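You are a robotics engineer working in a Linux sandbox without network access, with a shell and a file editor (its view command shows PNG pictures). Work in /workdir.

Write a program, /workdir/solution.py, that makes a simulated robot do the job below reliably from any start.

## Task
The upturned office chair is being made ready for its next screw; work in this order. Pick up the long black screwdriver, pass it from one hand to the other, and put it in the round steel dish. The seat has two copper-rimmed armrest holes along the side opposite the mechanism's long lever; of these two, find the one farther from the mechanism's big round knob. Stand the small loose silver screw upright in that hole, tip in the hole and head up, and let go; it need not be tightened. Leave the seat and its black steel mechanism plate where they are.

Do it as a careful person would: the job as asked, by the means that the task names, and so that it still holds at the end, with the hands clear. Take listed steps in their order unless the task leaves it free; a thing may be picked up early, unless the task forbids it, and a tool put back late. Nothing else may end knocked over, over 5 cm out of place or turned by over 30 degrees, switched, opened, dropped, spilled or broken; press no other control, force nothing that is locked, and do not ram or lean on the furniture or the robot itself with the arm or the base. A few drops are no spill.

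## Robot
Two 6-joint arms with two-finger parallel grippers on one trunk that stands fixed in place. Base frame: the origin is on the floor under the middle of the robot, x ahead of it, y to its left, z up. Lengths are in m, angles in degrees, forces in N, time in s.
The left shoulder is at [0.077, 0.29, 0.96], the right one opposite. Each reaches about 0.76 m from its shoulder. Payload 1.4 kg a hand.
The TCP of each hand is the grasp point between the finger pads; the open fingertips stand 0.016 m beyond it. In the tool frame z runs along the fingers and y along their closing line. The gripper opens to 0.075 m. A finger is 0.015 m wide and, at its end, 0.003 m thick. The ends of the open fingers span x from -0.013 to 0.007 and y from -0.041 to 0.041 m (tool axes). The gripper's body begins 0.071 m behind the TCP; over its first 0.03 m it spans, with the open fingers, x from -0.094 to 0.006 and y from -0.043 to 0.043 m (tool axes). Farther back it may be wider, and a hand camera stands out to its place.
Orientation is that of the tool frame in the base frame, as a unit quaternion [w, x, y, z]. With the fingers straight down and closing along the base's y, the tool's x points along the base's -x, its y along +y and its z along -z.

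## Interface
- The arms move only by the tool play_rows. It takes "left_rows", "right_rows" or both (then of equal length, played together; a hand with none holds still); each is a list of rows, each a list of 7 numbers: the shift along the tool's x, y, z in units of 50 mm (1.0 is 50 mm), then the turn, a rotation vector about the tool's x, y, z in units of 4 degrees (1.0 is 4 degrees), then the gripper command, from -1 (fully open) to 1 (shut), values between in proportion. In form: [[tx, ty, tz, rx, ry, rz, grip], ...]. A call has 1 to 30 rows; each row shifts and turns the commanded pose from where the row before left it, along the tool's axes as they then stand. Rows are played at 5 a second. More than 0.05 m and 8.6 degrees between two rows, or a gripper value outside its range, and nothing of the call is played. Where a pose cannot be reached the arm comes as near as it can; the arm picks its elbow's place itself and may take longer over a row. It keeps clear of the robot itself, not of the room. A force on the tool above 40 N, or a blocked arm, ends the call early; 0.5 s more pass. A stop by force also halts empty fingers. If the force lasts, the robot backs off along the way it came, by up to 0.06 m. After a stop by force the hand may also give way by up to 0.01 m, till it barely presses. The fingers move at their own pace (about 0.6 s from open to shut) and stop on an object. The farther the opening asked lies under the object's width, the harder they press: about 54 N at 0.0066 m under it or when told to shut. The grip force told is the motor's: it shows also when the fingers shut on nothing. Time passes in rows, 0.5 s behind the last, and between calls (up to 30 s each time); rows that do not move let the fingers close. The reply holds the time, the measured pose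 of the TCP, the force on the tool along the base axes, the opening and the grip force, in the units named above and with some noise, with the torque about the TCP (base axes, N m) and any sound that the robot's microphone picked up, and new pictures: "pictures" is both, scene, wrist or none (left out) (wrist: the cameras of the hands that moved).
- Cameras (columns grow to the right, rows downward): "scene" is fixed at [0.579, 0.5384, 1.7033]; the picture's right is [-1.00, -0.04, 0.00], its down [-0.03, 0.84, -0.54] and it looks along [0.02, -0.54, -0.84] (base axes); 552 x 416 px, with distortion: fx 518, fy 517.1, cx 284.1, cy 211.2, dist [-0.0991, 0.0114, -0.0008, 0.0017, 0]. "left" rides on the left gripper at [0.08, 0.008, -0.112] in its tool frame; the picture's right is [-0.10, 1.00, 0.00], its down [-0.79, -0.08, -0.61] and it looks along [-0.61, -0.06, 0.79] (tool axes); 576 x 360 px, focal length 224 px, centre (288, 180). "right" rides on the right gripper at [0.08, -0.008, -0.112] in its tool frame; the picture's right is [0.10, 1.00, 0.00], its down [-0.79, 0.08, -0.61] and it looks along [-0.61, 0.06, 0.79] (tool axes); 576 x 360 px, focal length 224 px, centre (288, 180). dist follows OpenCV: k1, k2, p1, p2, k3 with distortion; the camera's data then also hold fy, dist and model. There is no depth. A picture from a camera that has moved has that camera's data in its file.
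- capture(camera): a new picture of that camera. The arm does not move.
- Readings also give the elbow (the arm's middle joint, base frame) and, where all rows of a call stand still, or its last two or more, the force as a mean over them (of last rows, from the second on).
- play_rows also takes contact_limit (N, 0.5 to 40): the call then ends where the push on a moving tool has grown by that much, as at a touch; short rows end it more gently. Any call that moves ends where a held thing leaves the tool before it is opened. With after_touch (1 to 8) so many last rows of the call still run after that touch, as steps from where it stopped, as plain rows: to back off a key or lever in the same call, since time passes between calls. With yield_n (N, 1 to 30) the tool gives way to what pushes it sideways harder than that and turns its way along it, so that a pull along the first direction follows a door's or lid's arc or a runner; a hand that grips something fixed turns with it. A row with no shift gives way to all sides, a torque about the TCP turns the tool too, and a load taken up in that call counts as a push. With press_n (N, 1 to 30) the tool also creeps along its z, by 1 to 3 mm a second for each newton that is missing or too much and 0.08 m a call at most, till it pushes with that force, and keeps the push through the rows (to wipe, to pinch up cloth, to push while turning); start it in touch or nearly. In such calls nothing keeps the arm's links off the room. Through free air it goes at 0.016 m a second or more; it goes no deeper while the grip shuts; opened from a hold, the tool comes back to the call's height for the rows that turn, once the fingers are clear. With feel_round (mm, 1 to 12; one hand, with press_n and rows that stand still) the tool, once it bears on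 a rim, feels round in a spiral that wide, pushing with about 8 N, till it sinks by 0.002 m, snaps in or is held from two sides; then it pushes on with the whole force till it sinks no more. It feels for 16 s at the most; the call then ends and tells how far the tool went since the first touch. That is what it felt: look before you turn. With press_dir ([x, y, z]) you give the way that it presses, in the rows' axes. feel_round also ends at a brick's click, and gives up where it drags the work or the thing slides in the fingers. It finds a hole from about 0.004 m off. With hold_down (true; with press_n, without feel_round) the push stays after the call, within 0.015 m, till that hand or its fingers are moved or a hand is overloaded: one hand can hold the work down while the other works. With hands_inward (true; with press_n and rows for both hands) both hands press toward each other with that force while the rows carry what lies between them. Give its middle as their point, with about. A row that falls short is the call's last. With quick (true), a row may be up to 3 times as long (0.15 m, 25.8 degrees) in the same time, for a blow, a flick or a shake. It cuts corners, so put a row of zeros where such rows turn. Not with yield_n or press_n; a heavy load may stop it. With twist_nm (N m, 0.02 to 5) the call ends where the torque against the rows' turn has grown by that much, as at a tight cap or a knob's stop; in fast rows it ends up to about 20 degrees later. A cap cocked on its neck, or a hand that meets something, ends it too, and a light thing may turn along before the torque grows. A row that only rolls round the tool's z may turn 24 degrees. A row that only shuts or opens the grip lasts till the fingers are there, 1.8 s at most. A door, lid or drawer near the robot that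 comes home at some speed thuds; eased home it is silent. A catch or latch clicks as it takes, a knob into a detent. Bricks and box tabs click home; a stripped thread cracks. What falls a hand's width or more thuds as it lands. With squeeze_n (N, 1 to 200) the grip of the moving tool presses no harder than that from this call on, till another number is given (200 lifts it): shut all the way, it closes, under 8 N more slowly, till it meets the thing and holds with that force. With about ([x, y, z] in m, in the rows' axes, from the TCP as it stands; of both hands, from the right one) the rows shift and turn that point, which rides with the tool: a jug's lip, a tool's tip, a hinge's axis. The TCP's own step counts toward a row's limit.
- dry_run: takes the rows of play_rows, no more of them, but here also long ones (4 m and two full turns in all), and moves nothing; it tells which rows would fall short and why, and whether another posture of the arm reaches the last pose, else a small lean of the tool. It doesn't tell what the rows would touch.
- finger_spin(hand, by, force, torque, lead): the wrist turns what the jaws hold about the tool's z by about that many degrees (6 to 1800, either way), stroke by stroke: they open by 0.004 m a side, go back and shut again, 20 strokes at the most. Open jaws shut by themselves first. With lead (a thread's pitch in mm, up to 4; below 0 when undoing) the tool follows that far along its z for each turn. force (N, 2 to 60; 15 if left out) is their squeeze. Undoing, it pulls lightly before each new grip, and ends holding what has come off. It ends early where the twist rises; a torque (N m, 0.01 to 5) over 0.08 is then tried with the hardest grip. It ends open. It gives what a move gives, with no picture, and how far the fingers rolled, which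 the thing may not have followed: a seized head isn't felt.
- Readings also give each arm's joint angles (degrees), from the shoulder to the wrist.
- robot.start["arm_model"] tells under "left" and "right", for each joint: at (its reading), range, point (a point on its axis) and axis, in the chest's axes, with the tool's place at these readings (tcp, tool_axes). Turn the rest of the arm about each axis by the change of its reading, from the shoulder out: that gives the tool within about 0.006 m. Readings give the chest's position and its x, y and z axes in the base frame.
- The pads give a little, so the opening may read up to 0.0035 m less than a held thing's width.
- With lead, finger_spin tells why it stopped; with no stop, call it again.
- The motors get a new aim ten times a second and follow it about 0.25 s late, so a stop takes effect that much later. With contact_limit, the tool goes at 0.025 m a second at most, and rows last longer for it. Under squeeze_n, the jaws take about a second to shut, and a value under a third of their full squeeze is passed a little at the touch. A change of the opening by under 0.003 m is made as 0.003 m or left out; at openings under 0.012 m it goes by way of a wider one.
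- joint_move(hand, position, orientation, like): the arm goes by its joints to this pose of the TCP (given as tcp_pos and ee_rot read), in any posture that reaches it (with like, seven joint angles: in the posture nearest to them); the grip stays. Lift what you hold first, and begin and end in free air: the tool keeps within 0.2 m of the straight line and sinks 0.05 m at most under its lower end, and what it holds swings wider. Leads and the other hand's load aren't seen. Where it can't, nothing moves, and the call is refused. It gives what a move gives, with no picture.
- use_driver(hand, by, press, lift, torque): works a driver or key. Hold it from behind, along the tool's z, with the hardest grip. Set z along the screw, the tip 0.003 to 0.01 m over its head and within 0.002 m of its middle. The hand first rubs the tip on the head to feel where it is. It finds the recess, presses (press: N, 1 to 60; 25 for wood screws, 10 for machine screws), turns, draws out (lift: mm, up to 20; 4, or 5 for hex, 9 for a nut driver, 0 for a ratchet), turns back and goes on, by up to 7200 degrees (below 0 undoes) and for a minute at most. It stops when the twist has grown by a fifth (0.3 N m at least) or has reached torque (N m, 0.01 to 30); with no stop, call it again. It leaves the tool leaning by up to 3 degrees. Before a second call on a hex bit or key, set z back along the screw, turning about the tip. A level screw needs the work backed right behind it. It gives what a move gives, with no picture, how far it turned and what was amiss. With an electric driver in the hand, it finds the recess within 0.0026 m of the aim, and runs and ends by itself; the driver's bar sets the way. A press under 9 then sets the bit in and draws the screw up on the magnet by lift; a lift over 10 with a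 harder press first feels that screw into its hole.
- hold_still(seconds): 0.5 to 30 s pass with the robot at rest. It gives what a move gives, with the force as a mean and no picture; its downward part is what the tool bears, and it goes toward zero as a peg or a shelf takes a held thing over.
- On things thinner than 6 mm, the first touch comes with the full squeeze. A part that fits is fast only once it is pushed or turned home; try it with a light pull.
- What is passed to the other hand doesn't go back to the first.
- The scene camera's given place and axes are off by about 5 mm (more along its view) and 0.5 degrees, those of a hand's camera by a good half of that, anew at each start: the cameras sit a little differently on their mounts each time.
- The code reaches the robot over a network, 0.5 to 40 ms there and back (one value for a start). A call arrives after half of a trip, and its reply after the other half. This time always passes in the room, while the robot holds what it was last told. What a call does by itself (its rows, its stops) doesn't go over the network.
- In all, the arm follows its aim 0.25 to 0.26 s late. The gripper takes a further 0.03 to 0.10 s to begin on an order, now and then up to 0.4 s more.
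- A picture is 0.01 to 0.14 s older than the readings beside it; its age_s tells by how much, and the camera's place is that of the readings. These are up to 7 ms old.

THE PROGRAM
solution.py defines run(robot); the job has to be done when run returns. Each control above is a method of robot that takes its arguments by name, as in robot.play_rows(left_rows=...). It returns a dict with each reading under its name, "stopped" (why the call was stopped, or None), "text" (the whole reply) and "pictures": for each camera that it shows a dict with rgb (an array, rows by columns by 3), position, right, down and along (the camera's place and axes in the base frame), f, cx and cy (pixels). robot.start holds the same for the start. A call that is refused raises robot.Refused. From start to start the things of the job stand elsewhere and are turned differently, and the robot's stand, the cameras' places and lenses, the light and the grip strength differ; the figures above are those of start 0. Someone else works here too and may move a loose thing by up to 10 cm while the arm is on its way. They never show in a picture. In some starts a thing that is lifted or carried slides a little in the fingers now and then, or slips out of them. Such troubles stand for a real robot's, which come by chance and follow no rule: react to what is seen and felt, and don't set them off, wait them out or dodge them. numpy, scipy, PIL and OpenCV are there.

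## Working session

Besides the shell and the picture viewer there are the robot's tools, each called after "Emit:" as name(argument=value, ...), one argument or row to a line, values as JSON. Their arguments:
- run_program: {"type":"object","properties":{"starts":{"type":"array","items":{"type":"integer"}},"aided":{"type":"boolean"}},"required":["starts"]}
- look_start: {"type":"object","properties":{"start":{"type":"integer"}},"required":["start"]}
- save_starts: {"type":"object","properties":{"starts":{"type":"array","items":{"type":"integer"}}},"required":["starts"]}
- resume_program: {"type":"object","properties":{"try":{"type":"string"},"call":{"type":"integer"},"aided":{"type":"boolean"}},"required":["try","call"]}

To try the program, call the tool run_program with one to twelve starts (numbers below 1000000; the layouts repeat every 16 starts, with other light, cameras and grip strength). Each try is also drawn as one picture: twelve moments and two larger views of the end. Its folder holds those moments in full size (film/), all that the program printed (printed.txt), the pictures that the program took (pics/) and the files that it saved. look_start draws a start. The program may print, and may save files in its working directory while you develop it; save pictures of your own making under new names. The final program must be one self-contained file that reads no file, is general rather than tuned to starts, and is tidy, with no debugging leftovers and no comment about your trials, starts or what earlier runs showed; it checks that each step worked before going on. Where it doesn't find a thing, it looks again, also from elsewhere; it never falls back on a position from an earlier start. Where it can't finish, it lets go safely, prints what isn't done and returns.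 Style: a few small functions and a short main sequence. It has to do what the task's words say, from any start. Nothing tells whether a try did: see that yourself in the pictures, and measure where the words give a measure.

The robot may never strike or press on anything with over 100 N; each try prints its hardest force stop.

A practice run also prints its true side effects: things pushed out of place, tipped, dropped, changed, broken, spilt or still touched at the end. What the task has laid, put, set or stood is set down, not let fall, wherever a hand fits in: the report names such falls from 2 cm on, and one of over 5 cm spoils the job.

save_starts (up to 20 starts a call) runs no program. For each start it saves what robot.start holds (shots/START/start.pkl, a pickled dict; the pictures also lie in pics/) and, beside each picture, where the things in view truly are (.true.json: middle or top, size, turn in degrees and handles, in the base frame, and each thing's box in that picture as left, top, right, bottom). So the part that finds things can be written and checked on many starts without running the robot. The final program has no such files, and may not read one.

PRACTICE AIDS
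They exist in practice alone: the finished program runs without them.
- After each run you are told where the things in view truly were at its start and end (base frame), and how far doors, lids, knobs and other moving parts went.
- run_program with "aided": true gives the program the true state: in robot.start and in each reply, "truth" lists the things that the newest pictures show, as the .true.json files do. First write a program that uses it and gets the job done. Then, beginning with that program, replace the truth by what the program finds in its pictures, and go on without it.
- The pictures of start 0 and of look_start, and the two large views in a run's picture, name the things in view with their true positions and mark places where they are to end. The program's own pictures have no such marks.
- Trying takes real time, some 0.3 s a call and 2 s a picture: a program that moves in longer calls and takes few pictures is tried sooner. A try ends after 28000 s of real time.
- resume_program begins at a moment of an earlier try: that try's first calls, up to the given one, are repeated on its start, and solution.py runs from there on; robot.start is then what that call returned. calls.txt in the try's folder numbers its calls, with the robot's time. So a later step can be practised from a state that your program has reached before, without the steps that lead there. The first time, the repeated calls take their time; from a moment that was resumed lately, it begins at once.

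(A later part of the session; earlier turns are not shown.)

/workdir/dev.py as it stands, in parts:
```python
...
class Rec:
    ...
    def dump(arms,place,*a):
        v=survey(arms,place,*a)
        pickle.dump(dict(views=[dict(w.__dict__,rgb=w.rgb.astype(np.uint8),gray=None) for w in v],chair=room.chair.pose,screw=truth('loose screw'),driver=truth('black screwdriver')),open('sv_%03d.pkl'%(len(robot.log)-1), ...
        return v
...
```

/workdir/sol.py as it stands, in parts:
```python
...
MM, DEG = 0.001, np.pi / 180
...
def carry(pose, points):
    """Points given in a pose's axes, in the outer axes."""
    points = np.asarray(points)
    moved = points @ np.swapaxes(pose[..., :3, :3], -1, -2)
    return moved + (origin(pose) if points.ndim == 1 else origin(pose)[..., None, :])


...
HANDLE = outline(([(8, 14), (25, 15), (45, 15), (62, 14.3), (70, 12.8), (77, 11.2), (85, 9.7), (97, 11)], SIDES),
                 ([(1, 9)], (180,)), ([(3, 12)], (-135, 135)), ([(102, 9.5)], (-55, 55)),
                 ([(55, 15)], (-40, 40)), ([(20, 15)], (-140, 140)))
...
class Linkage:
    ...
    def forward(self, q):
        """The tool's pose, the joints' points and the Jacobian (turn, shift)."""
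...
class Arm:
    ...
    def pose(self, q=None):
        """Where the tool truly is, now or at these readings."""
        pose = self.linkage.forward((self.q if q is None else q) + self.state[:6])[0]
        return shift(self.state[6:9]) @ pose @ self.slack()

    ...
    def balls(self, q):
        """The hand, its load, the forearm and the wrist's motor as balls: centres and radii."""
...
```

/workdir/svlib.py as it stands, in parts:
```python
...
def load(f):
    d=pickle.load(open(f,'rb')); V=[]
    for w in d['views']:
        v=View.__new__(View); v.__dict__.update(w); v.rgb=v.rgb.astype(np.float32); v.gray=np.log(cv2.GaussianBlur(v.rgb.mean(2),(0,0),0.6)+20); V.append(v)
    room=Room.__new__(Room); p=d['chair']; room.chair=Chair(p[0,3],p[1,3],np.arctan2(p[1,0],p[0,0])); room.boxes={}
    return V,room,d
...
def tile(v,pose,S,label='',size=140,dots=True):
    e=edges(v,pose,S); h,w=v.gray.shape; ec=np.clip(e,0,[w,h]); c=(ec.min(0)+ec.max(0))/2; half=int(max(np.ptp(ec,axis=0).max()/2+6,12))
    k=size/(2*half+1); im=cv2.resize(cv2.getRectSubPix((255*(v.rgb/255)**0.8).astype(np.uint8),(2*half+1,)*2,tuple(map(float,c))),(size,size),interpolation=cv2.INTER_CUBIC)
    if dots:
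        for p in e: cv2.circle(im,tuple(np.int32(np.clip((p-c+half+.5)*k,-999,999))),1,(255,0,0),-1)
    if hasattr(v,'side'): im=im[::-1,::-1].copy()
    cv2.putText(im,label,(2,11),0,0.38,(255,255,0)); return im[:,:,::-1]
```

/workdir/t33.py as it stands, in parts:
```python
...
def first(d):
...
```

View /workdir/viz/m.png

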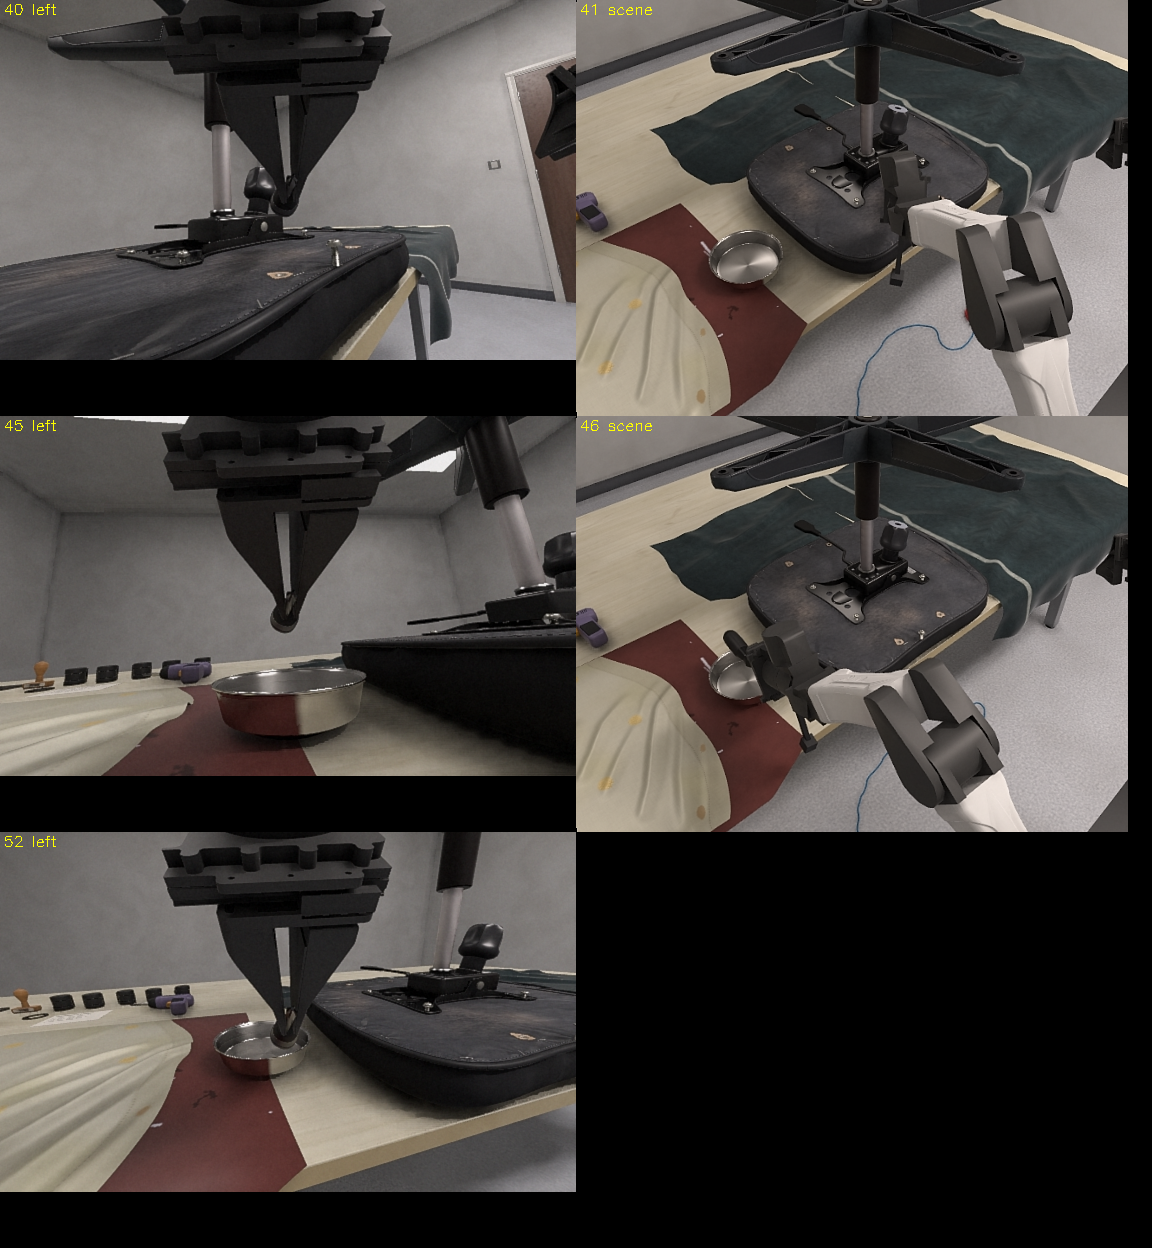

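```bash
cd /workdir; cat fits.py; grep -h -A0 "gauged" runs/03[4-7]_*/notes.txt | awk '$0 ~ /\[ ?1[4-7][0-9]/' | sed 's/gauged//' | head -90; ls runs/037_start189/fits | wc -l
```

```text
import sys,cv2,numpy as np,glob
# fits.py runprefix first last
F=sorted(glob.glob(f'runs/{sys.argv[1]}/fits/*.png') or glob.glob(f'runs/{sys.argv[1]}*/fits/*.png'),key=lambda f:int(f.split('/')[-1][:-4]))
print(len(F)); F=F[int(sys.argv[2]):int(sys.argv[3]) if len(sys.argv)>3 else None]
ims=[cv2.imread(f) for f in F]; cols=min(5,len(ims))
while len(ims)%cols: ims.append(np.zeros_like(ims[0]))
cv2.imwrite('viz/m.png',np.vstack([np.hstack(ims[i:i+cols]) for i in range(0,len(ims),cols)]))
[44]  0.34 9 [156.4   0.    4.4] err [ 1.1 -1.1 -1.9] tilt 34
[49]  0.37 3 [156.3   0.    5.3] err [-0.9  2.2  2. ] tilt 34
[45]  0.29 8 [161.4   0.    3.9] err [ 0.7 -2.2  0.9] tilt 68
[50]  0.31 5 [158.8   0.    4.2] err [ 1.7 -0.9  3.9] tilt 64
[45]  0.36 6 [159.    0.    4.9] err [-0.5  0.4  1.9] tilt 42
[50]  0.36 4 [156.4   0.    3.3] err [-1.3  2.2  2.8] tilt 41
[66]  0.35 7 [157.8   0.    5.5] err [-0.1  1.1  1.2] tilt 41
[71]  0.38 3 [156.8   0.    6.2] err [-1.9  2.9  3.6] tilt 43
[48]  0.40 7 [156.8   0.    0.2] err [ 0.1  0.4 -4.2] tilt 48
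[53]  0.39 3 [157.1   0.    2.8] err [-4.7  0.9 -2.1] tilt 51
[66]  0.33 7 [155.1   0.   -0.2] err [-3.5 -0.3 -7. ] tilt 35
[71]  0.35 3 [160.2   0.    2.7] err [ 0.1  0.4 -0.5] tilt 23
[45]  0.30 6 [155.   0.   0.] err [-1.7  2.2  1.7] tilt 42
[50]  0.35 0 [162.5   0.    2.6] err [ 5.1 -0.2  4.8] tilt 37
[44]  0.28 7 [161.9   0.   -2.9] err [ 0.  -0.2 -8. ] tilt 63
[49]  0.36 2 [160.3   0.   -2.4] err [-2.1 -0.1 -8.5] tilt 65
[41]  0.46 3 [159.6   0.  -10.8] err [ 1.6 -2.6 -8.1] tilt 20
[46]  0.65 2 [157.4   0.  -18.6] err [ -2.4   0.9 -16.2] tilt 24
[43]  0.32 7 [160.1   0.    0.2] err [ 0.1 -0.6 -2.6] tilt 42
[48]  0.40 3 [161.    0.    0.6] err [ 1.2 -0.  -0.4] tilt 43
[42]  0.39 6 [157.4   0.    5.4] err [ 1.3 -1.  -1.4] tilt 61
[47]  0.41 3 [157.4   0.    5.4] err [ 0.2  0.  -1. ] tilt 82
[46]  0.26 8 [158.1   0.    0.8] err [-1.8  2.8  0.6] tilt 39
[51]  0.38 2 [159.7   0.   -0. ] err [-2.6 -1.1  0.6] tilt 41
[69]  0.39 9 [159.5   0.    3. ] err [-0.1 -0.4 -1.5] tilt 46
[74]  0.33 0 [160.5   0.    3.9] err [-3.  -0.3 -1.4] tilt 56
[45]  0.31 9 [157.2   0.    1.5] err [-4.1 -3.  -5.4] tilt 64
[50]  0.31 0 [157.9   0.   -0.6] err [-7.3  1.7 -4.4] tilt 90
[43]  0.54 7 [161.8   0.   -1.8] err [ 2.9 -8.5 -6.4] tilt 61
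[48]  0.54 4 [157.9   0.    2.1] err [ 3.5 -1.7 -2.8] tilt 89
[45]  0.24 5 [158.3   0.    2.7] err [ 0.9 -1.4 -2.9] tilt 39
[50]  0.36 0 [158.3   0.    2.5] err [0.3 2.2 2.8] tilt 40
[42]  0.32 6 [160.7   0.    3.7] err [ 0.5 -1.2 -0.9] tilt 38
[47]  0.38 3 [162.2   0.    5.3] err [ 1.4 -0.1  0.6] tilt 43
[44]  0.31 5 [155.3   0.    1.9] err [-2.3  4.7 -1.7] tilt 46
[49]  0.36 2 [156.5   0.    3.5] err [-6.9  3.6 -2. ] tilt 46
[42]  0.30 37 [158.6   0.    3.1] err [-0.7  3.1 -3. ] tilt 68
[47]  0.33 10 [162.6   0.    5.9] err [0.9 1.3 0.7] tilt 71
[43]  0.37 48 [158.9   0.    2.4] err [ 0.9 -1.6 -0.3] tilt 23
[48]  0.34 7 [159.2   0.    3.1] err [0.7 0.5 2.6] tilt 24
[42]  0.32 36 [161.9   0.    0.6] err [ 0.9 -1.8 -2.7] tilt 39
[47]  0.39 8 [164.9   0.   -1.4] err [-0.9  1.4  1.5] tilt 40
[47]  0.36 22 [161.9   0.    8.3] err [-0.3  1.1  1.7] tilt 40
[52]  0.43 7 [164.1   0.    5.9] err [ 0.7 -0.5  1.4] tilt 41
[41]  0.31 40 [154.6   0.    6.1] err [-0.2  1.2  1.6] tilt 43
[46]  0.35 10 [155.    0.   -2.3] err [-4.2  1.9 -1.4] tilt 44
[41]  0.30 44 [156.1   0.   -1.6] err [ 1.7 -2.5 -9.7] tilt 34
[46]  0.37 16 [153.6   0.    9.5] err [-0.6  1.6  5.9] tilt 33
[44]  0.38 34 [156.8   0.    6.3] err [ 0.5 -0.4  2.4] tilt 80
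[49]  0.40 9 [154.1   0.    9. ] err [-1.8  2.7  4.2] tilt 72
[44]  0.31 28 [159.9   0.    5.6] err [-0.4  0.2  2.9] tilt 65
[49]  0.34 20 [163.9   0.    3.1] err [ 4.7 -0.8  3.2] tilt 59
[41]  0.33 24 [156.8   0.   -8.7] err [ -3.1   3.  -19.8] tilt 29
[46]  0.34 0 [159.4   0.  -10.4] err [ -1.6   1.3 -24.3] tilt 28
[49]  0.38 0 [162.3   0.   -7.4] err [ 3.7  0.4 -6.8] tilt 28
[54]  0.48 32 [165.8   0.  -16.8] err [  2.2   0.  -12.1] tilt 38
[59]  0.49 30 [168.2   0.  -19.3] err [  3.9  -1.  -13.8] tilt 38
[64]  0.50 31 [168.2   0.  -19.3] err [  4.5  -1.3 -13.8] tilt 38
[69]  0.49 34 [168.4   0.  -19.5] err [  4.7  -1.2 -14.5] tilt 38
[74]  0.51 38 [168.2   0.  -19.6] err [  4.4  -0.9 -14.1] tilt 38
[43]  0.34 32 [156.4   0.   -0.2] err [ 1.3 -0.9 -2.9] tilt 55
[48]  0.42 7 [152.3   0.    3.6] err [-2.   0.5 -0.1] tilt 55
[47]  0.31 39 [158.5   0.    3. ] err [ 4.8 -1.8 -0.5] tilt 61
[52]  0.36 15 [152.3   0.   -0.3] err [-0.7 -0.1 -6.1] tilt 72
[43]  0.33 35 [162.6   0.    2. ] err [ 2.6 -1.9 -2.3] tilt 39
[48]  0.36 12 [162.6   0.    7.4] err [ 3.4 -0.4  3.1] tilt 40
[42]  0.29 34 [160.    0.    2.9] err [ 1.5 -3.1 -0.7] tilt 39
[47]  0.30 19 [160.1   0.    2.9] err [ 1.3  0.5 -0.6] tilt 40
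[42]  0.35 22 [160.6   0.    1.3] err [ 1.5 -1.5 -2.8] tilt 55
[47]  0.25 8 [162.1   0.    4.4] err [ 2.  -1.7 -0.2] tilt 65
[50]  0.23 22 [158.5   0.   -1.4] err [-2.2 -1.1 -3.3] tilt 65
[55]  0.27 21 [157.2   0.   -3.1] err [-2.5  1.1 -2.4] tilt 65
[60]  0.37 20 [156.8   0.  -14.3] err [ -6.1   3.8 -18.5] tilt 65
[67]  0.50 14 [167.1   0.  -20.7] err [  1.7  -1.6 -30.8] tilt 65
[70]  0.49 19 [168.5   0.  -21.6] err [  0.5  -1.2 -36.7] tilt 64
[75]  0.58 8 [170.5   0.  -33.5] err [  0.3  -1.7 -55.1] tilt 65
[78]  0.55 19 [170.8   0.  -36.1] err [  2.1  -1.9 -56.3] tilt 65
[83]  0.57 14 [168.1   0.  -29.6] err [  2.6  -2.  -49.7] tilt 65
[86]  0.48 26 [169.9   0.  -33.6] err [  3.1  -2.  -56.3] tilt 65
[91]  0.54 0 [171.1   0.  -34.4] err [  7.5  -2.7 -57.6] tilt 65
[43]  0.39 46 [156.8   0.    7.2] err [-1.5  1.   0.9] tilt 34
[48]  0.38 7 [156.4   0.    3.2] err [-0.3  1.4 -0.3] tilt 34
[43]  0.38 37 [156.4   0.    4. ] err [-1.   2.1  2. ] tilt 35
[48]  0.38 20 [156.4   0.    4.1] err [-1.2  3.7  2.4] tilt 37
48
```

```bash
cd /workdir; python3 fits.py 037_start189 10 33
```

```text
48
```

View /workdir/viz/m.png

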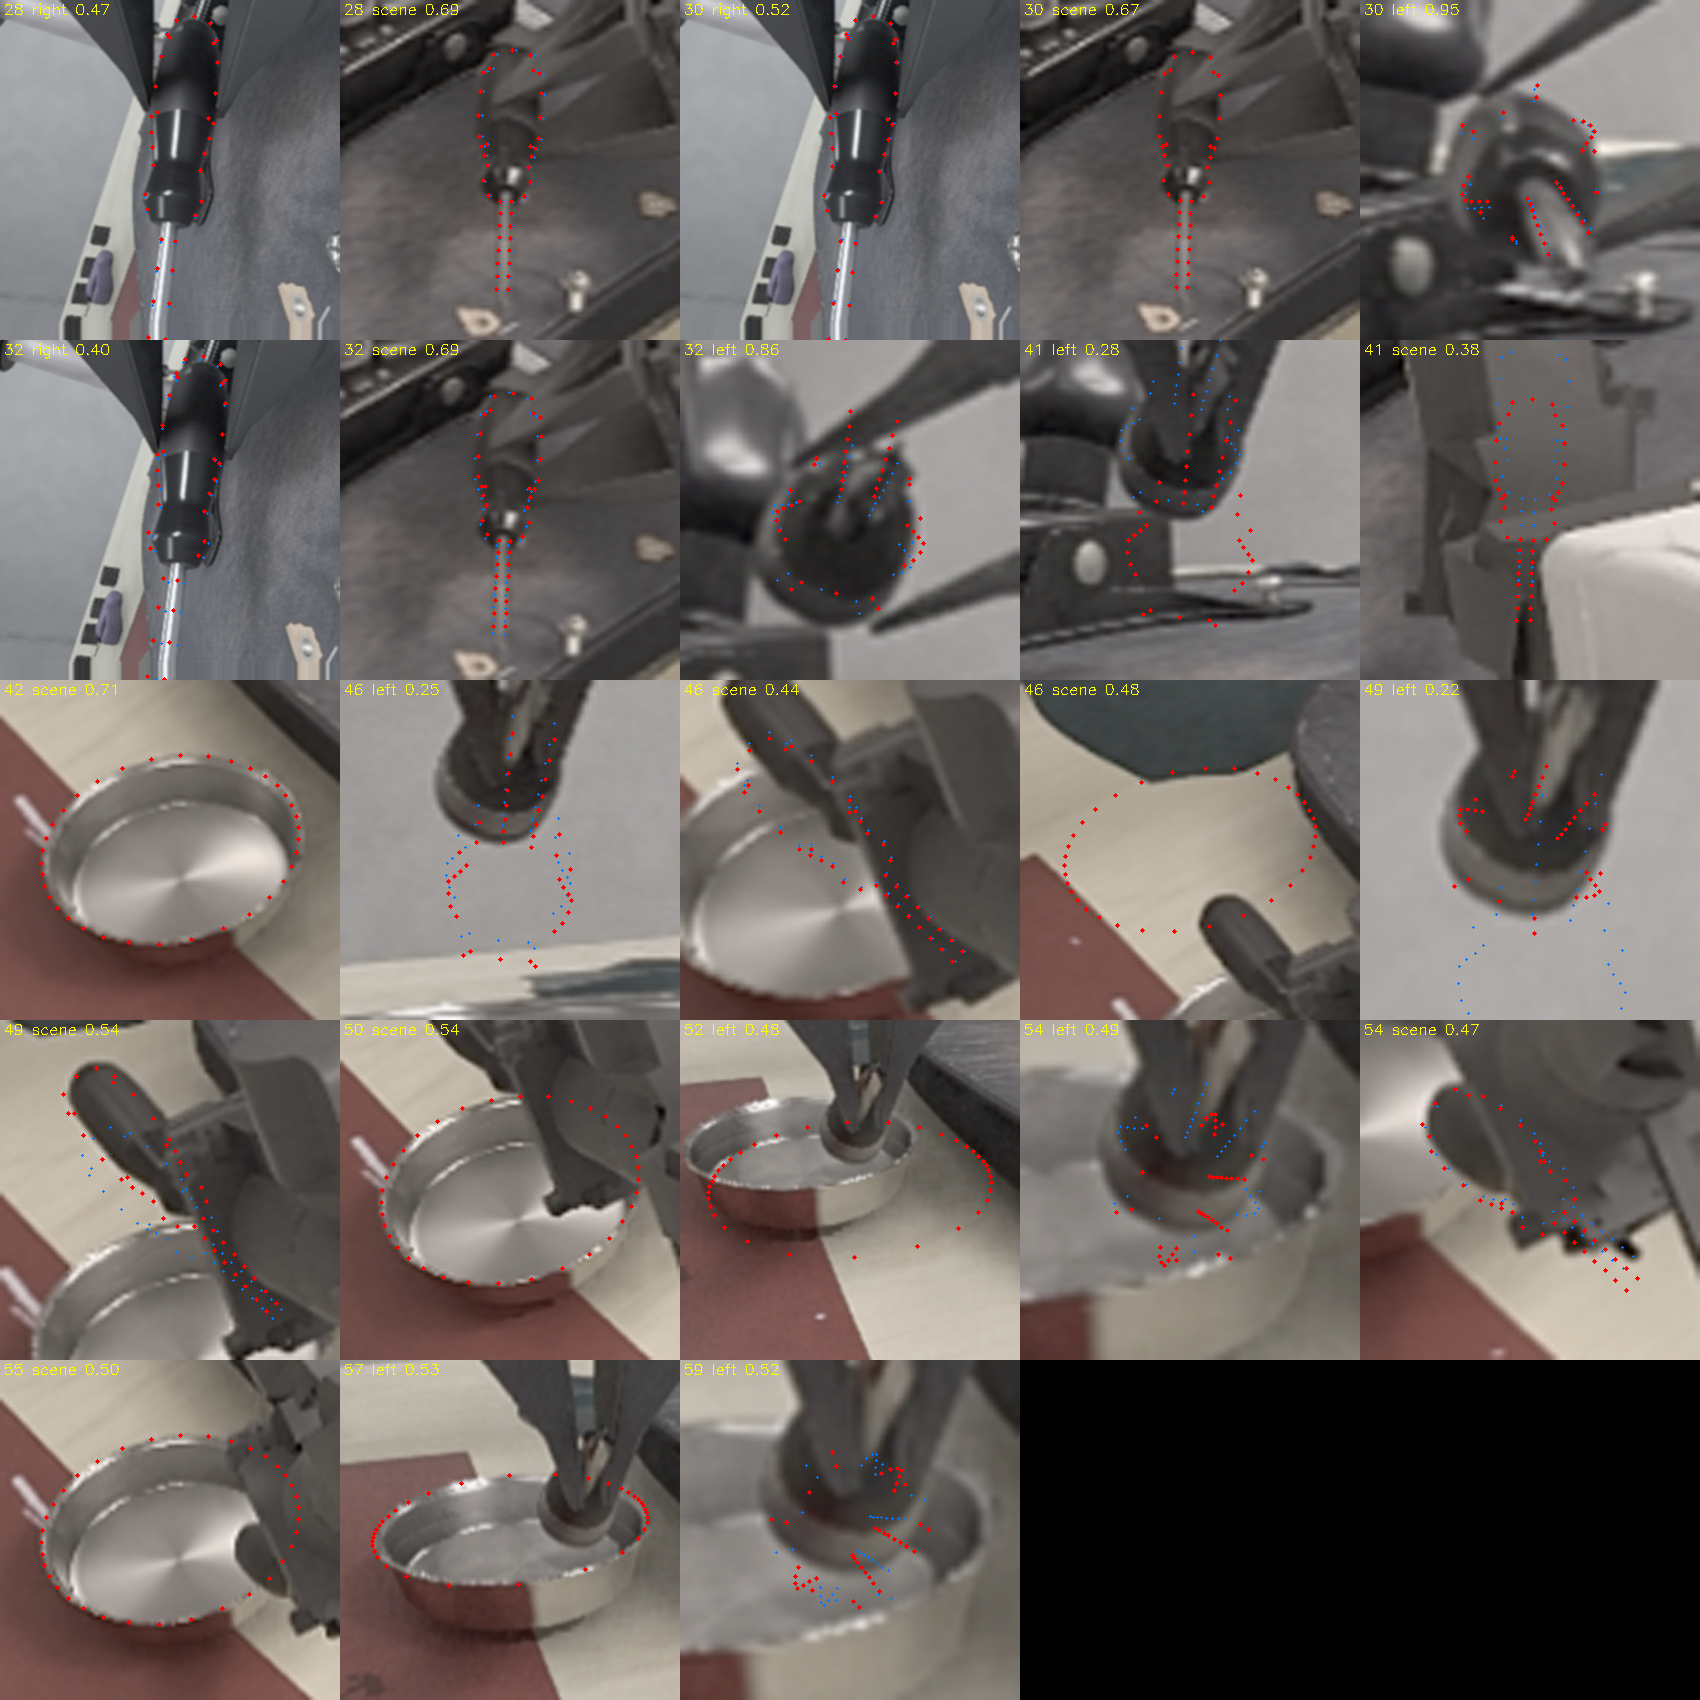

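```bash
cd /workdir; cat replay.py; cat ed.py; cat t37.py; du -sh runs; df -h /workdir | tail -1
```

```text
# replay.py run...: replays logs with the current sol.py and dumps survey views to sv/
import sys,pickle,glob,os,numpy as np,sol
class Done(Exception): pass
class Fake:
    class Refused(Exception): pass
    def __init__(s,log): s.log_=log; s.i=0; s.start=log[0][2]; s.views=[]
    def hook(s,room): s.room=room
    def __getattr__(s,n):
        def call(**k):
            s.i+=1
            if s.i>=len(s.log_) or s.log_[s.i][0]!=n: raise Done((s.i,n))
            return s.log_[s.i][2]
        return call
def truth(f,name):
    for n,k,o in f.log_[:f.i+1][::-1]:
        T={t['name']:t for t in o.get('truth') or []}
        if name in T:
            c=np.array([t for t in f.start['truth'] if t['name']=='chair seat'][0]['centre']); c[2]=sol.SEAT_Z
            return sol.carry(f.room.chair.pose,np.array(T[name]['centre'])-c),T[name].get('tilt')
sol.note=lambda *w: None
survey=sol.survey
for run in sys.argv[1:]:
    f=Fake(pickle.load(open(f'runs/{run}/log.pkl','rb'))[0])
    def s2(arms,place,*a):
        v=survey(arms,place,*a); r=arms[0].room
        pickle.dump(dict(views=[dict(w.__dict__,rgb=w.rgb.astype(np.uint8),gray=None) for w in v],chair=r.chair.pose,screw=truth(f,'loose screw'),driver=truth(f,'black screwdriver')),open(f'sv/{run}_{f.i:03d}.pkl','wb'))
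        return v
    sol.survey=s2
    try: sol.run(f); print(run,'end',f.i,len(f.log_))
    except Done as d: print(run,'diverged',d)
def sub(f,a,b):
    f='/workdir/src/'+f; s=open(f).read(); assert s.count(a)==1,(f,a,s.count(a)); open(f,'w').write(s.replace(a,b))
def between(f,a,b,new):
    f='/workdir/src/'+f; s=open(f).read(); i=s.index(a); j=s.index(b,i) if b else len(s); open(f,'w').write(s[:i]+new+s[j:])
# robustness of the first match against extra pose errors
from t33 import *
import time
rng=np.random.default_rng(1); N=int(sys.argv[1]); tot=[]
for d in sorted(sum([glob.glob(f'runs/{p}*') for p in sys.argv[2:]],[])):
  for v,room,C,slope,arm in first(d):
    if v.side!='right': continue
    def px(): return v.project(room.chair.target_hole()+ring(0.05,n=3))
    t0=time.time(); _,m=register_afresh(v,room.chair,C); ref=px(); tw=v.twist; o='%s m%.0f odds %.0f %.0fs '%(d[5:],m,m-.5*tw@inv(C)@tw,time.time()-t0)
    if m:
      true=frame(v.axes,v.pos); hand=frame(rot(tw[:3]),v.pivot+tw[3:])@shift(-v.pivot); piv=carry(hand,v.pivot)
      for k in range(N):
        e=rng.multivariate_normal(np.zeros(6),1.5**2*C); T=frame(rot(e[:3]),piv+e[3:])@shift(-piv); v.camera=T@true; v.pivot=piv+e[3:]
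        v.correct(np.zeros(6)); _,m1=register(v,room.chair,C); r1='-' if not m1 else 'ok' if norm(px()-ref,axis=1).max()<5 else 'BAD'
        _,m2=register_afresh(v,room.chair,C); r2='-' if not m2 else 'ok' if norm(px()-ref,axis=1).max()<5 else 'BAD'
        tot.append((r1,r2)); o+=' %s/%s(%.0f)'%(r1,r2,e@inv(C)@e)
    if 'BAD' in o or '/-' in o or m<35: print(o,flush=True)
import collections; print(collections.Counter(r[0] for r in tot),collections.Counter(r[1] for r in tot))
4.7G	runs
/dev/vda        252G  6.3G   75G   8% /
```

```bash
cd /workdir; mkdir -p gd; cat > replay2.py <<'E'
# replay2.py run...: replays logs with the run's own sol.py; dumps the left hand's gauges
import sys,pickle,glob,os,numpy as np,importlib.util
class Done(Exception): pass
class Fake:
    class Refused(Exception): pass
    def __init__(s,log): s.log_=log; s.i=0; s.start=log[0][2]; s.views=[]
    def hook(s,room): s.room=room
    def __getattr__(s,n):
        def call(**k):
            s.i+=1
            if s.i>=len(s.log_) or s.log_[s.i][0]!=n: raise Done((s.i,n))
            return s.log_[s.i][2]
        return call
for run in sys.argv[1:]:
    run=run.split('/')[-1]
    spec=importlib.util.spec_from_file_location('s',f'runs/{run}/sol.py'); sol=importlib.util.module_from_spec(spec); spec.loader.exec_module(sol)
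    def truth(f,name):
        for n,k,o in f.log_[:f.i+1][::-1]:
            T={t['name']:t for t in o.get('truth') or []}
            if name in T:
                c=np.array([t for t in f.start['truth'] if t['name']=='chair seat'][0]['centre']); c[2]=sol.SEAT_Z
                return sol.carry(f.room.chair.pose,np.array(T[name]['centre'])-c),T[name].get('tilt')
    sol.note=lambda *w: None
    f=Fake(pickle.load(open(f'runs/{run}/log.pkl','rb'))[0]); gauge=sol.gauge_driver; first=[]
    def g2(arm):
        prior=arm.held
        if arm.side=='left' and not first: first.append(prior)
        v=gauge(arm)
        pickle.dump(dict(views=[dict(w.__dict__,rgb=w.rgb.astype(np.uint8),gray=None) for w in v],chair=arm.room.chair.pose,side=arm.side,hand=arm.pose(),prior=first[0] if first else prior,after=arm.held,width=arm.width,
           fingers=arm.fingers(),balls=[a.balls(a.q) for a in (arm,arm.other)],joints=[a.linkage.forward(a.q+a.state[:6])[1]+a.state[6:9] for a in (arm,arm.other)],driver=truth(f,'black screwdriver'),dish=truth(f,'screw dish')),open(f'gd/{run}_{f.i:03d}.pkl','wb'))
        return v
    sol.gauge_driver=g2
    def stop(*a): raise Done('ok')
    sol.stand_screw=stop
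    try: sol.run(f); print(run,'end',f.i,len(f.log_))
    except Done as d: print(run,d,flush=True)
E
export OMP_NUM_THREADS=1; (python3 replay2.py runs/034* runs/037* > gd1.txt 2>&1 &) ; timeout 560 python3 replay2.py runs/035* runs/036*; cat gd1.txt
```

```text
035_start172 ok
035_start173 ok
035_start174 ok
035_start175 ok
035_start176 ok
035_start177 ok
035_start178 ok
035_start179 ok
035_start180 ok
Stopped because the screwdriver is no longer where it was. Not done: Pick up the screwdriver and pass it to the other hand. Put the screwdriver in the dish. None
035_start181 end 93 94
035_start182 ok
035_start183 ok
036_start140 ok
036_start161 ok
036_start164 ok
036_start181 ok
034_start154 ok
034_start156 ok
034_start166 ok
034_start167 ok
034_start168 ok
034_start170 ok
034_start171 ok
037_start184 ok
037_start186 ok
037_start187 ok
037_start188 ok
Stopped because the dish was not found. Not done: Put the screwdriver in the dish. None
037_start189 end 82 83
037_start190 ok
```

```bash
cd /workdir; sleep 100; cat gd1.txt | tail -6; cat > gdlib.py <<'E'
from svlib import *
def loadg(f):
    V,room,d=load(f); return V,room,d
E
cat > t41.py <<'E'
from gdlib import *
ims=[]
for f in sorted(glob.glob('gd/*.pkl')):
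    V,room,d=loadg(f)
    if d['side']!='left': continue
    P=d['hand']@d['prior']; A=d['hand']@d['after']
    t=d['driver'][0] if d['driver'] else np.full(3,np.nan)
    e=lambda p:(carry(p,X*0.093)-t)/MM
    print(f[3:-4],'prior',e(P),'after',e(A),'merit %.0f'%V[0].merit)
    if len(ims)<72: ims.append(tile(V[0],P,np.r_[HANDLE],f[12:-4],150))
while len(ims)%12: ims.append(ims[0]*0)
cv2.imwrite('viz/m.png',np.vstack([np.hstack(ims[i:i+12]) for i in range(0,len(ims),12)]))
E
python3 t41.py
```

```text
037_start191 ok
037_start197 ok
037_start202 ok
Stopped because the dish is no longer where it was. Not done: Put the screwdriver in the dish. None
037_start207 end 98 99
037_start213 okTraceback (most recent call last):
  File "/workdir/t41.py", line 9, in <module>
    print(f[3:-4],'prior',e(P),'after',e(A),'merit %.0f'%V[0].merit)
                                                         ^^^^^^^^^^
AttributeError: 'View' object has no attribute 'merit'
```

View /workdir/viz/m.png

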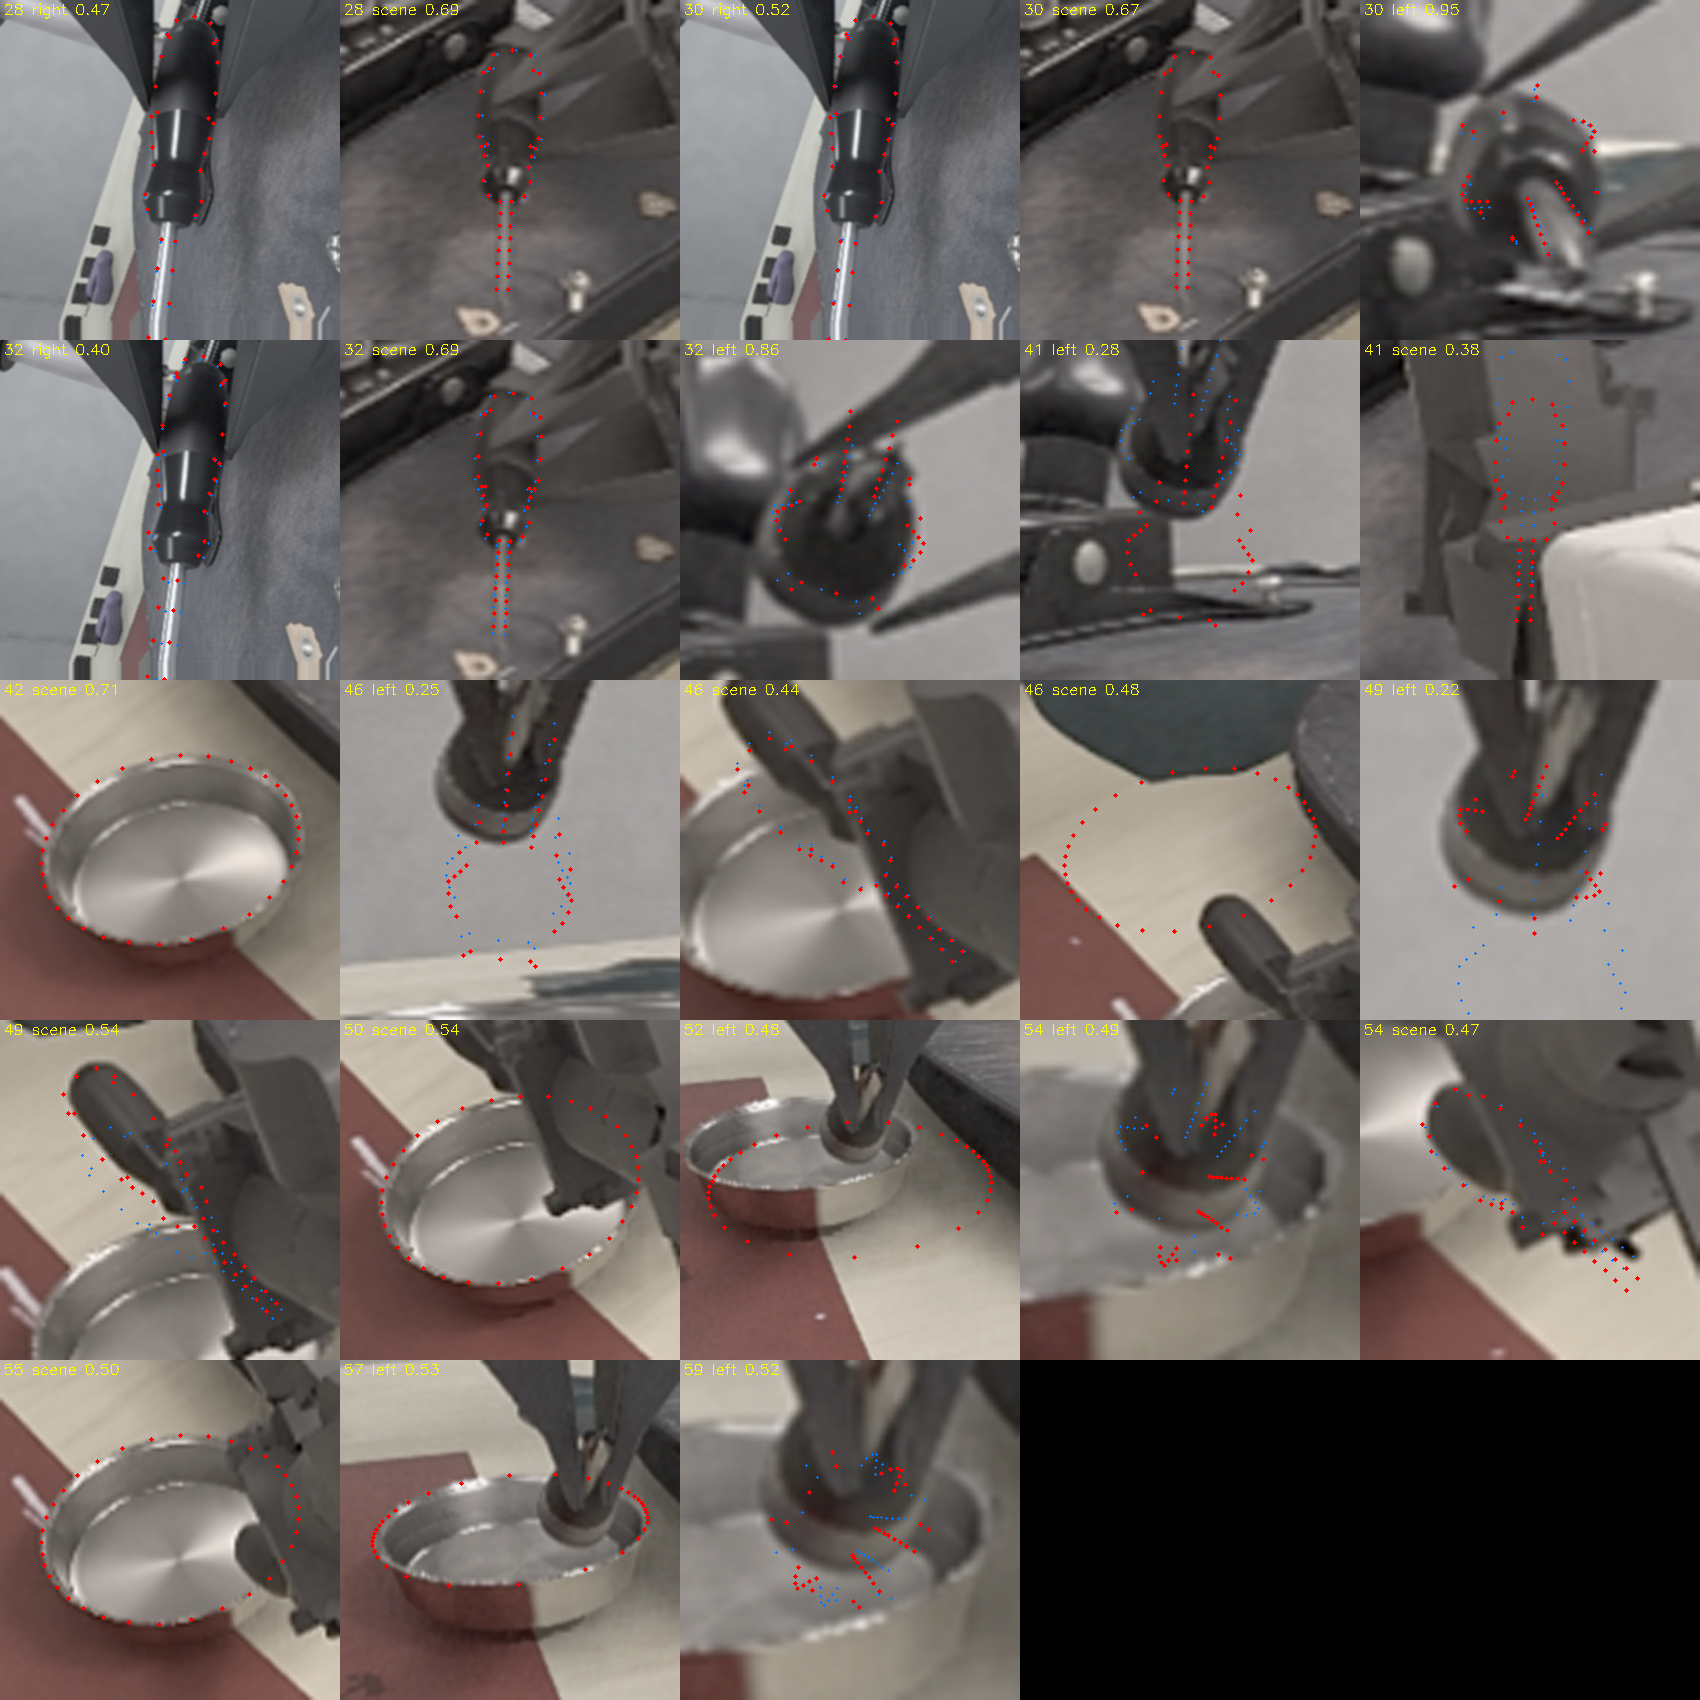

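```bash
cd /workdir; sed -i "s/V\[0\].merit/V[0].marks_seen/" t41.py; python3 t41.py | sed 's/  */ /g'
```

```text
034_start154_044 prior [ 2.46 -2.96 -2.97] after [ 1.05 -1.11 -1.86] merit 9
034_start154_049 prior [ 1.21 1.62 -1.88] after [-0.87 2.23 1.95] merit 3
034_start156_045 prior [ 0.1 -0.45 -1.29] after [ 0.7 -2.16 0.89] merit 8
034_start156_050 prior [ 1.78 -0.91 -1.2 ] after [ 1.75 -0.87 3.87] merit 5
034_start166_045 prior [-0.07 0.12 -1.72] after [-0.47 0.39 1.95] merit 6
034_start166_050 prior [ 0.79 1.11 -2.18] after [-1.29 2.19 2.84] merit 4
034_start167_066 prior [ 0.16 0.57 -0.93] after [-0.08 1.08 1.18] merit 7
034_start167_071 prior [-0.89 2.46 -0.81] after [-1.87 2.87 3.62] merit 3
034_start168_048 prior [ 1.42 -1.73 -1.93] after [ 0.05 0.41 -4.23] merit 7
034_start168_053 prior [-2.67 0.56 -2.24] after [-4.71 0.92 -2.12] merit 3
034_start170_066 prior [-0.54 -0.79 -3.3 ] after [-3.54 -0.35 -6.98] merit 7
034_start170_071 prior [-1.89 0.95 0.86] after [ 0.06 0.38 -0.5 ] merit 3
034_start171_045 prior [-0.16 0.12 -1.38] after [-1.71 2.2 1.75] merit 6
034_start171_050 prior [-0.8 1.45 -6.2 ] after [ 5.1 -0.2 4.84] merit 0
035_start172_044 prior [-1.41 2.31 -1.63] after [ 0.02 -0.16 -8.03] merit 7
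035_start172_049 prior [-2.91 0.31 -2.83] after [-2.08 -0.09 -8.47] merit 2
035_start173_041 prior [-0.23 0.8 -1.77] after [ 1.57 -2.57 -8.1 ] merit 3
035_start173_046 prior [-0.55 0.75 -0.47] after [ -2.45 0.86 -16.24] merit 2
035_start174_043 prior [-0.19 -0.2 -3.05] after [ 0.06 -0.57 -2.65] merit 7
035_start174_048 prior [-0.47 0.32 -2.43] after [ 1.16 -0.03 -0.36] merit 3
035_start175_042 prior [ 2.09 -1.8 -2.4 ] after [ 1.28 -1.04 -1.38] merit 6
035_start175_047 prior [ 1.04 -0.3 -2.28] after [ 0.21 0.03 -1.05] merit 3
035_start176_046 prior [-1.09 1.87 -1.19] after [-1.8 2.81 0.6 ] merit 8
035_start176_051 prior [-3.29 -1.01 -1.2 ] after [-2.61 -1.11 0.59] merit 2
035_start177_069 prior [-0.56 -0.25 -1.1 ] after [-0.09 -0.37 -1.52] merit 9
035_start177_074 prior [-4.58 0.14 -3.22] after [-2.95 -0.3 -1.39] merit 0
035_start178_045 prior [-1.25 -0.54 -0.55] after [-4.06 -2.98 -5.43] merit 9
035_start178_050 prior [-5.2 1.05 -2.56] after [-7.28 1.71 -4.45] merit 0
035_start179_043 prior [ 1.22 -3.34 -1.74] after [ 2.94 -8.54 -6.42] merit 7
035_start179_048 prior [ 2.54 -1.32 -2.49] after [ 3.46 -1.67 -2.83] merit 4
035_start180_045 prior [ 1.05 -1.81 -1.79] after [ 0.88 -1.39 -2.93] merit 5
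035_start180_050 prior [ 0.57 2.16 -3.55] after [0.31 2.19 2.75] merit 0
035_start182_042 prior [-0.39 0.01 -0.69] after [ 0.47 -1.18 -0.88] merit 6
035_start182_047 prior [-1.52 1.25 -0.99] after [ 1.41 -0.06 0.56] merit 3
035_start183_044 prior [-0.49 2.05 -2.53] after [-2.29 4.73 -1.75] merit 5
035_start183_049 prior [-5.19 3.03 -3.17] after [-6.85 3.64 -2.01] merit 2
036_start140_042 prior [ 0.07 1.8 -1.31] after [-0.69 3.15 -2.98] merit 37
036_start140_047 prior [-1.58 2.23 -0.83] after [0.87 1.32 0.74] merit 10
036_start161_043 prior [-0.49 0.12 -1.62] after [ 0.86 -1.62 -0.27] merit 48
036_start161_048 prior [-2.14 1.17 -1.89] after [0.65 0.52 2.61] merit 7
036_start164_042 prior [-1.14 1.74 -1.9 ] after [ 0.89 -1.83 -2.69] merit 36
036_start164_047 prior [-8.37 2.22 -0.6 ] after [-0.92 1.42 1.48] merit 8
036_start181_047 prior [-0.9 1.54 -2.21] after [-0.29 1.14 1.71] merit 22
036_start181_052 prior [-2.38 0.2 -1.28] after [ 0.73 -0.5 1.36] merit 7
037_start184_041 prior [ 1.02 -1.42 -1.51] after [-0.21 1.22 1.58] merit 40
037_start184_046 prior [-1.53 1.3 -1.27] after [-4.2 1.85 -1.43] merit 10
037_start186_041 prior [ 3.1 -4.42 -1.23] after [ 1.66 -2.54 -9.68] merit 44
037_start186_046 prior [ 3.09 0.64 -0.98] after [-0.58 1.62 5.86] merit 16
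037_start187_044 prior [ 1.98 -1.53 -1.79] after [ 0.51 -0.41 2.4 ] merit 34
037_start187_049 prior [ 1.19 1.67 -2.74] after [-1.83 2.66 4.19] merit 9
037_start188_044 prior [-0.57 1.4 -1.17] after [-0.42 0.18 2.87] merit 28
037_start188_049 prior [-0.53 1.28 -0.12] after [ 4.69 -0.78 3.18] merit 20
037_start189_041 prior [ 0.4 -0.38 1.23] after [ -3.09 3.01 -19.78] merit 24
037_start189_046 prior [0.14 1.15 0.27] after [ -1.58 1.27 -24.3 ] merit 0
037_start189_049 prior [-0.38 0.75 1.3 ] after [ 3.72 0.36 -6.83] merit 0
037_start189_054 prior [1.16 0.42 3.82] after [ 2.19 0. -12.07] merit 32
037_start189_059 prior [ 0.48 -0.15 3.85] after [ 3.94 -0.96 -13.79] merit 30
037_start189_064 prior [ 1.13 -0.45 3.79] after [ 4.54 -1.26 -13.84] merit 31
037_start189_069 prior [ 0.97 -0.34 3.08] after [ 4.75 -1.19 -14.49] merit 34
037_start189_074 prior [ 0.66 -0.12 3.32] after [ 4.37 -0.94 -14.07] merit 38
037_start190_043 prior [ 2.5 -2.73 -2.23] after [ 1.33 -0.91 -2.92] merit 32
037_start190_048 prior [ 3.7 -0.96 -2.85] after [-1.96 0.53 -0.09] merit 7
037_start191_047 prior [ 7.03 -2.83 -2.2 ] after [ 4.82 -1.77 -0.54] merit 39
037_start191_052 prior [ 7.99 -3.99 -1.33] after [-0.75 -0.12 -6.07] merit 15
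037_start197_043 prior [ 0.91 -0.65 -3.14] after [ 2.57 -1.87 -2.34] merit 35
037_start197_048 prior [ 0.51 0.21 -2.3 ] after [ 3.38 -0.41 3.11] merit 12
037_start202_042 prior [-0.36 -0.15 -0.67] after [ 1.53 -3.09 -0.74] merit 34
037_start202_047 prior [-2.14 1.5 -0.1 ] after [ 1.27 0.52 -0.63] merit 19
037_start207_042 prior [ 0.64 -0.87 -0.88] after [ 1.5 -1.54 -2.81] merit 22
037_start207_047 prior [-0.56 -0.57 -1.37] after [ 2.04 -1.7 -0.16] merit 8
037_start207_050 prior [-1.03 -1.63 -0.92] after [-2.24 -1.09 -3.28] merit 22
037_start207_055 prior [-0.21 -0.63 0.21] after [-2.48 1.11 -2.38] merit 21
037_start207_060 prior [-0.03 -0.8 0.03] after [ -6.14 3.79 -18.53] merit 20
037_start207_067 prior [-0.01 -0.66 0.79] after [ 1.65 -1.57 -30.76] merit 14
037_start207_070 prior [-0.09 -0.8 0.41] after [ 0.45 -1.24 -36.74] merit 19
037_start207_075 prior [-0.64 -0.79 -0.06] after [ 0.35 -1.66 -55.09] merit 8
037_start207_078 prior [-0.06 -0.71 0.14] after [ 2.07 -1.94 -56.25] merit 19
037_start207_083 prior [-0.91 -0.35 0.27] after [ 2.57 -1.98 -49.68] merit 14
037_start207_086 prior [-0.11 -0.61 0.74] after [ 3.09 -2.01 -56.3 ] merit 26
037_start207_091 prior [ 0.2 0.47 -0.64] after [ 7.52 -2.72 -57.62] merit 0
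037_start213_043 prior [-0.35 -0.37 -2.06] after [-1.52 1. 0.87] merit 46
037_start213_048 prior [ 2.08 0.73 -1.71] after [-0.32 1.43 -0.31] merit 7
037_start218_043 prior [0.59 0.19 1.08] after [-1.03 2.1 2.02] merit 37
037_start218_048 prior [1.04 2.97 1.02] after [-1.21 3.67 2.37] merit 20
```

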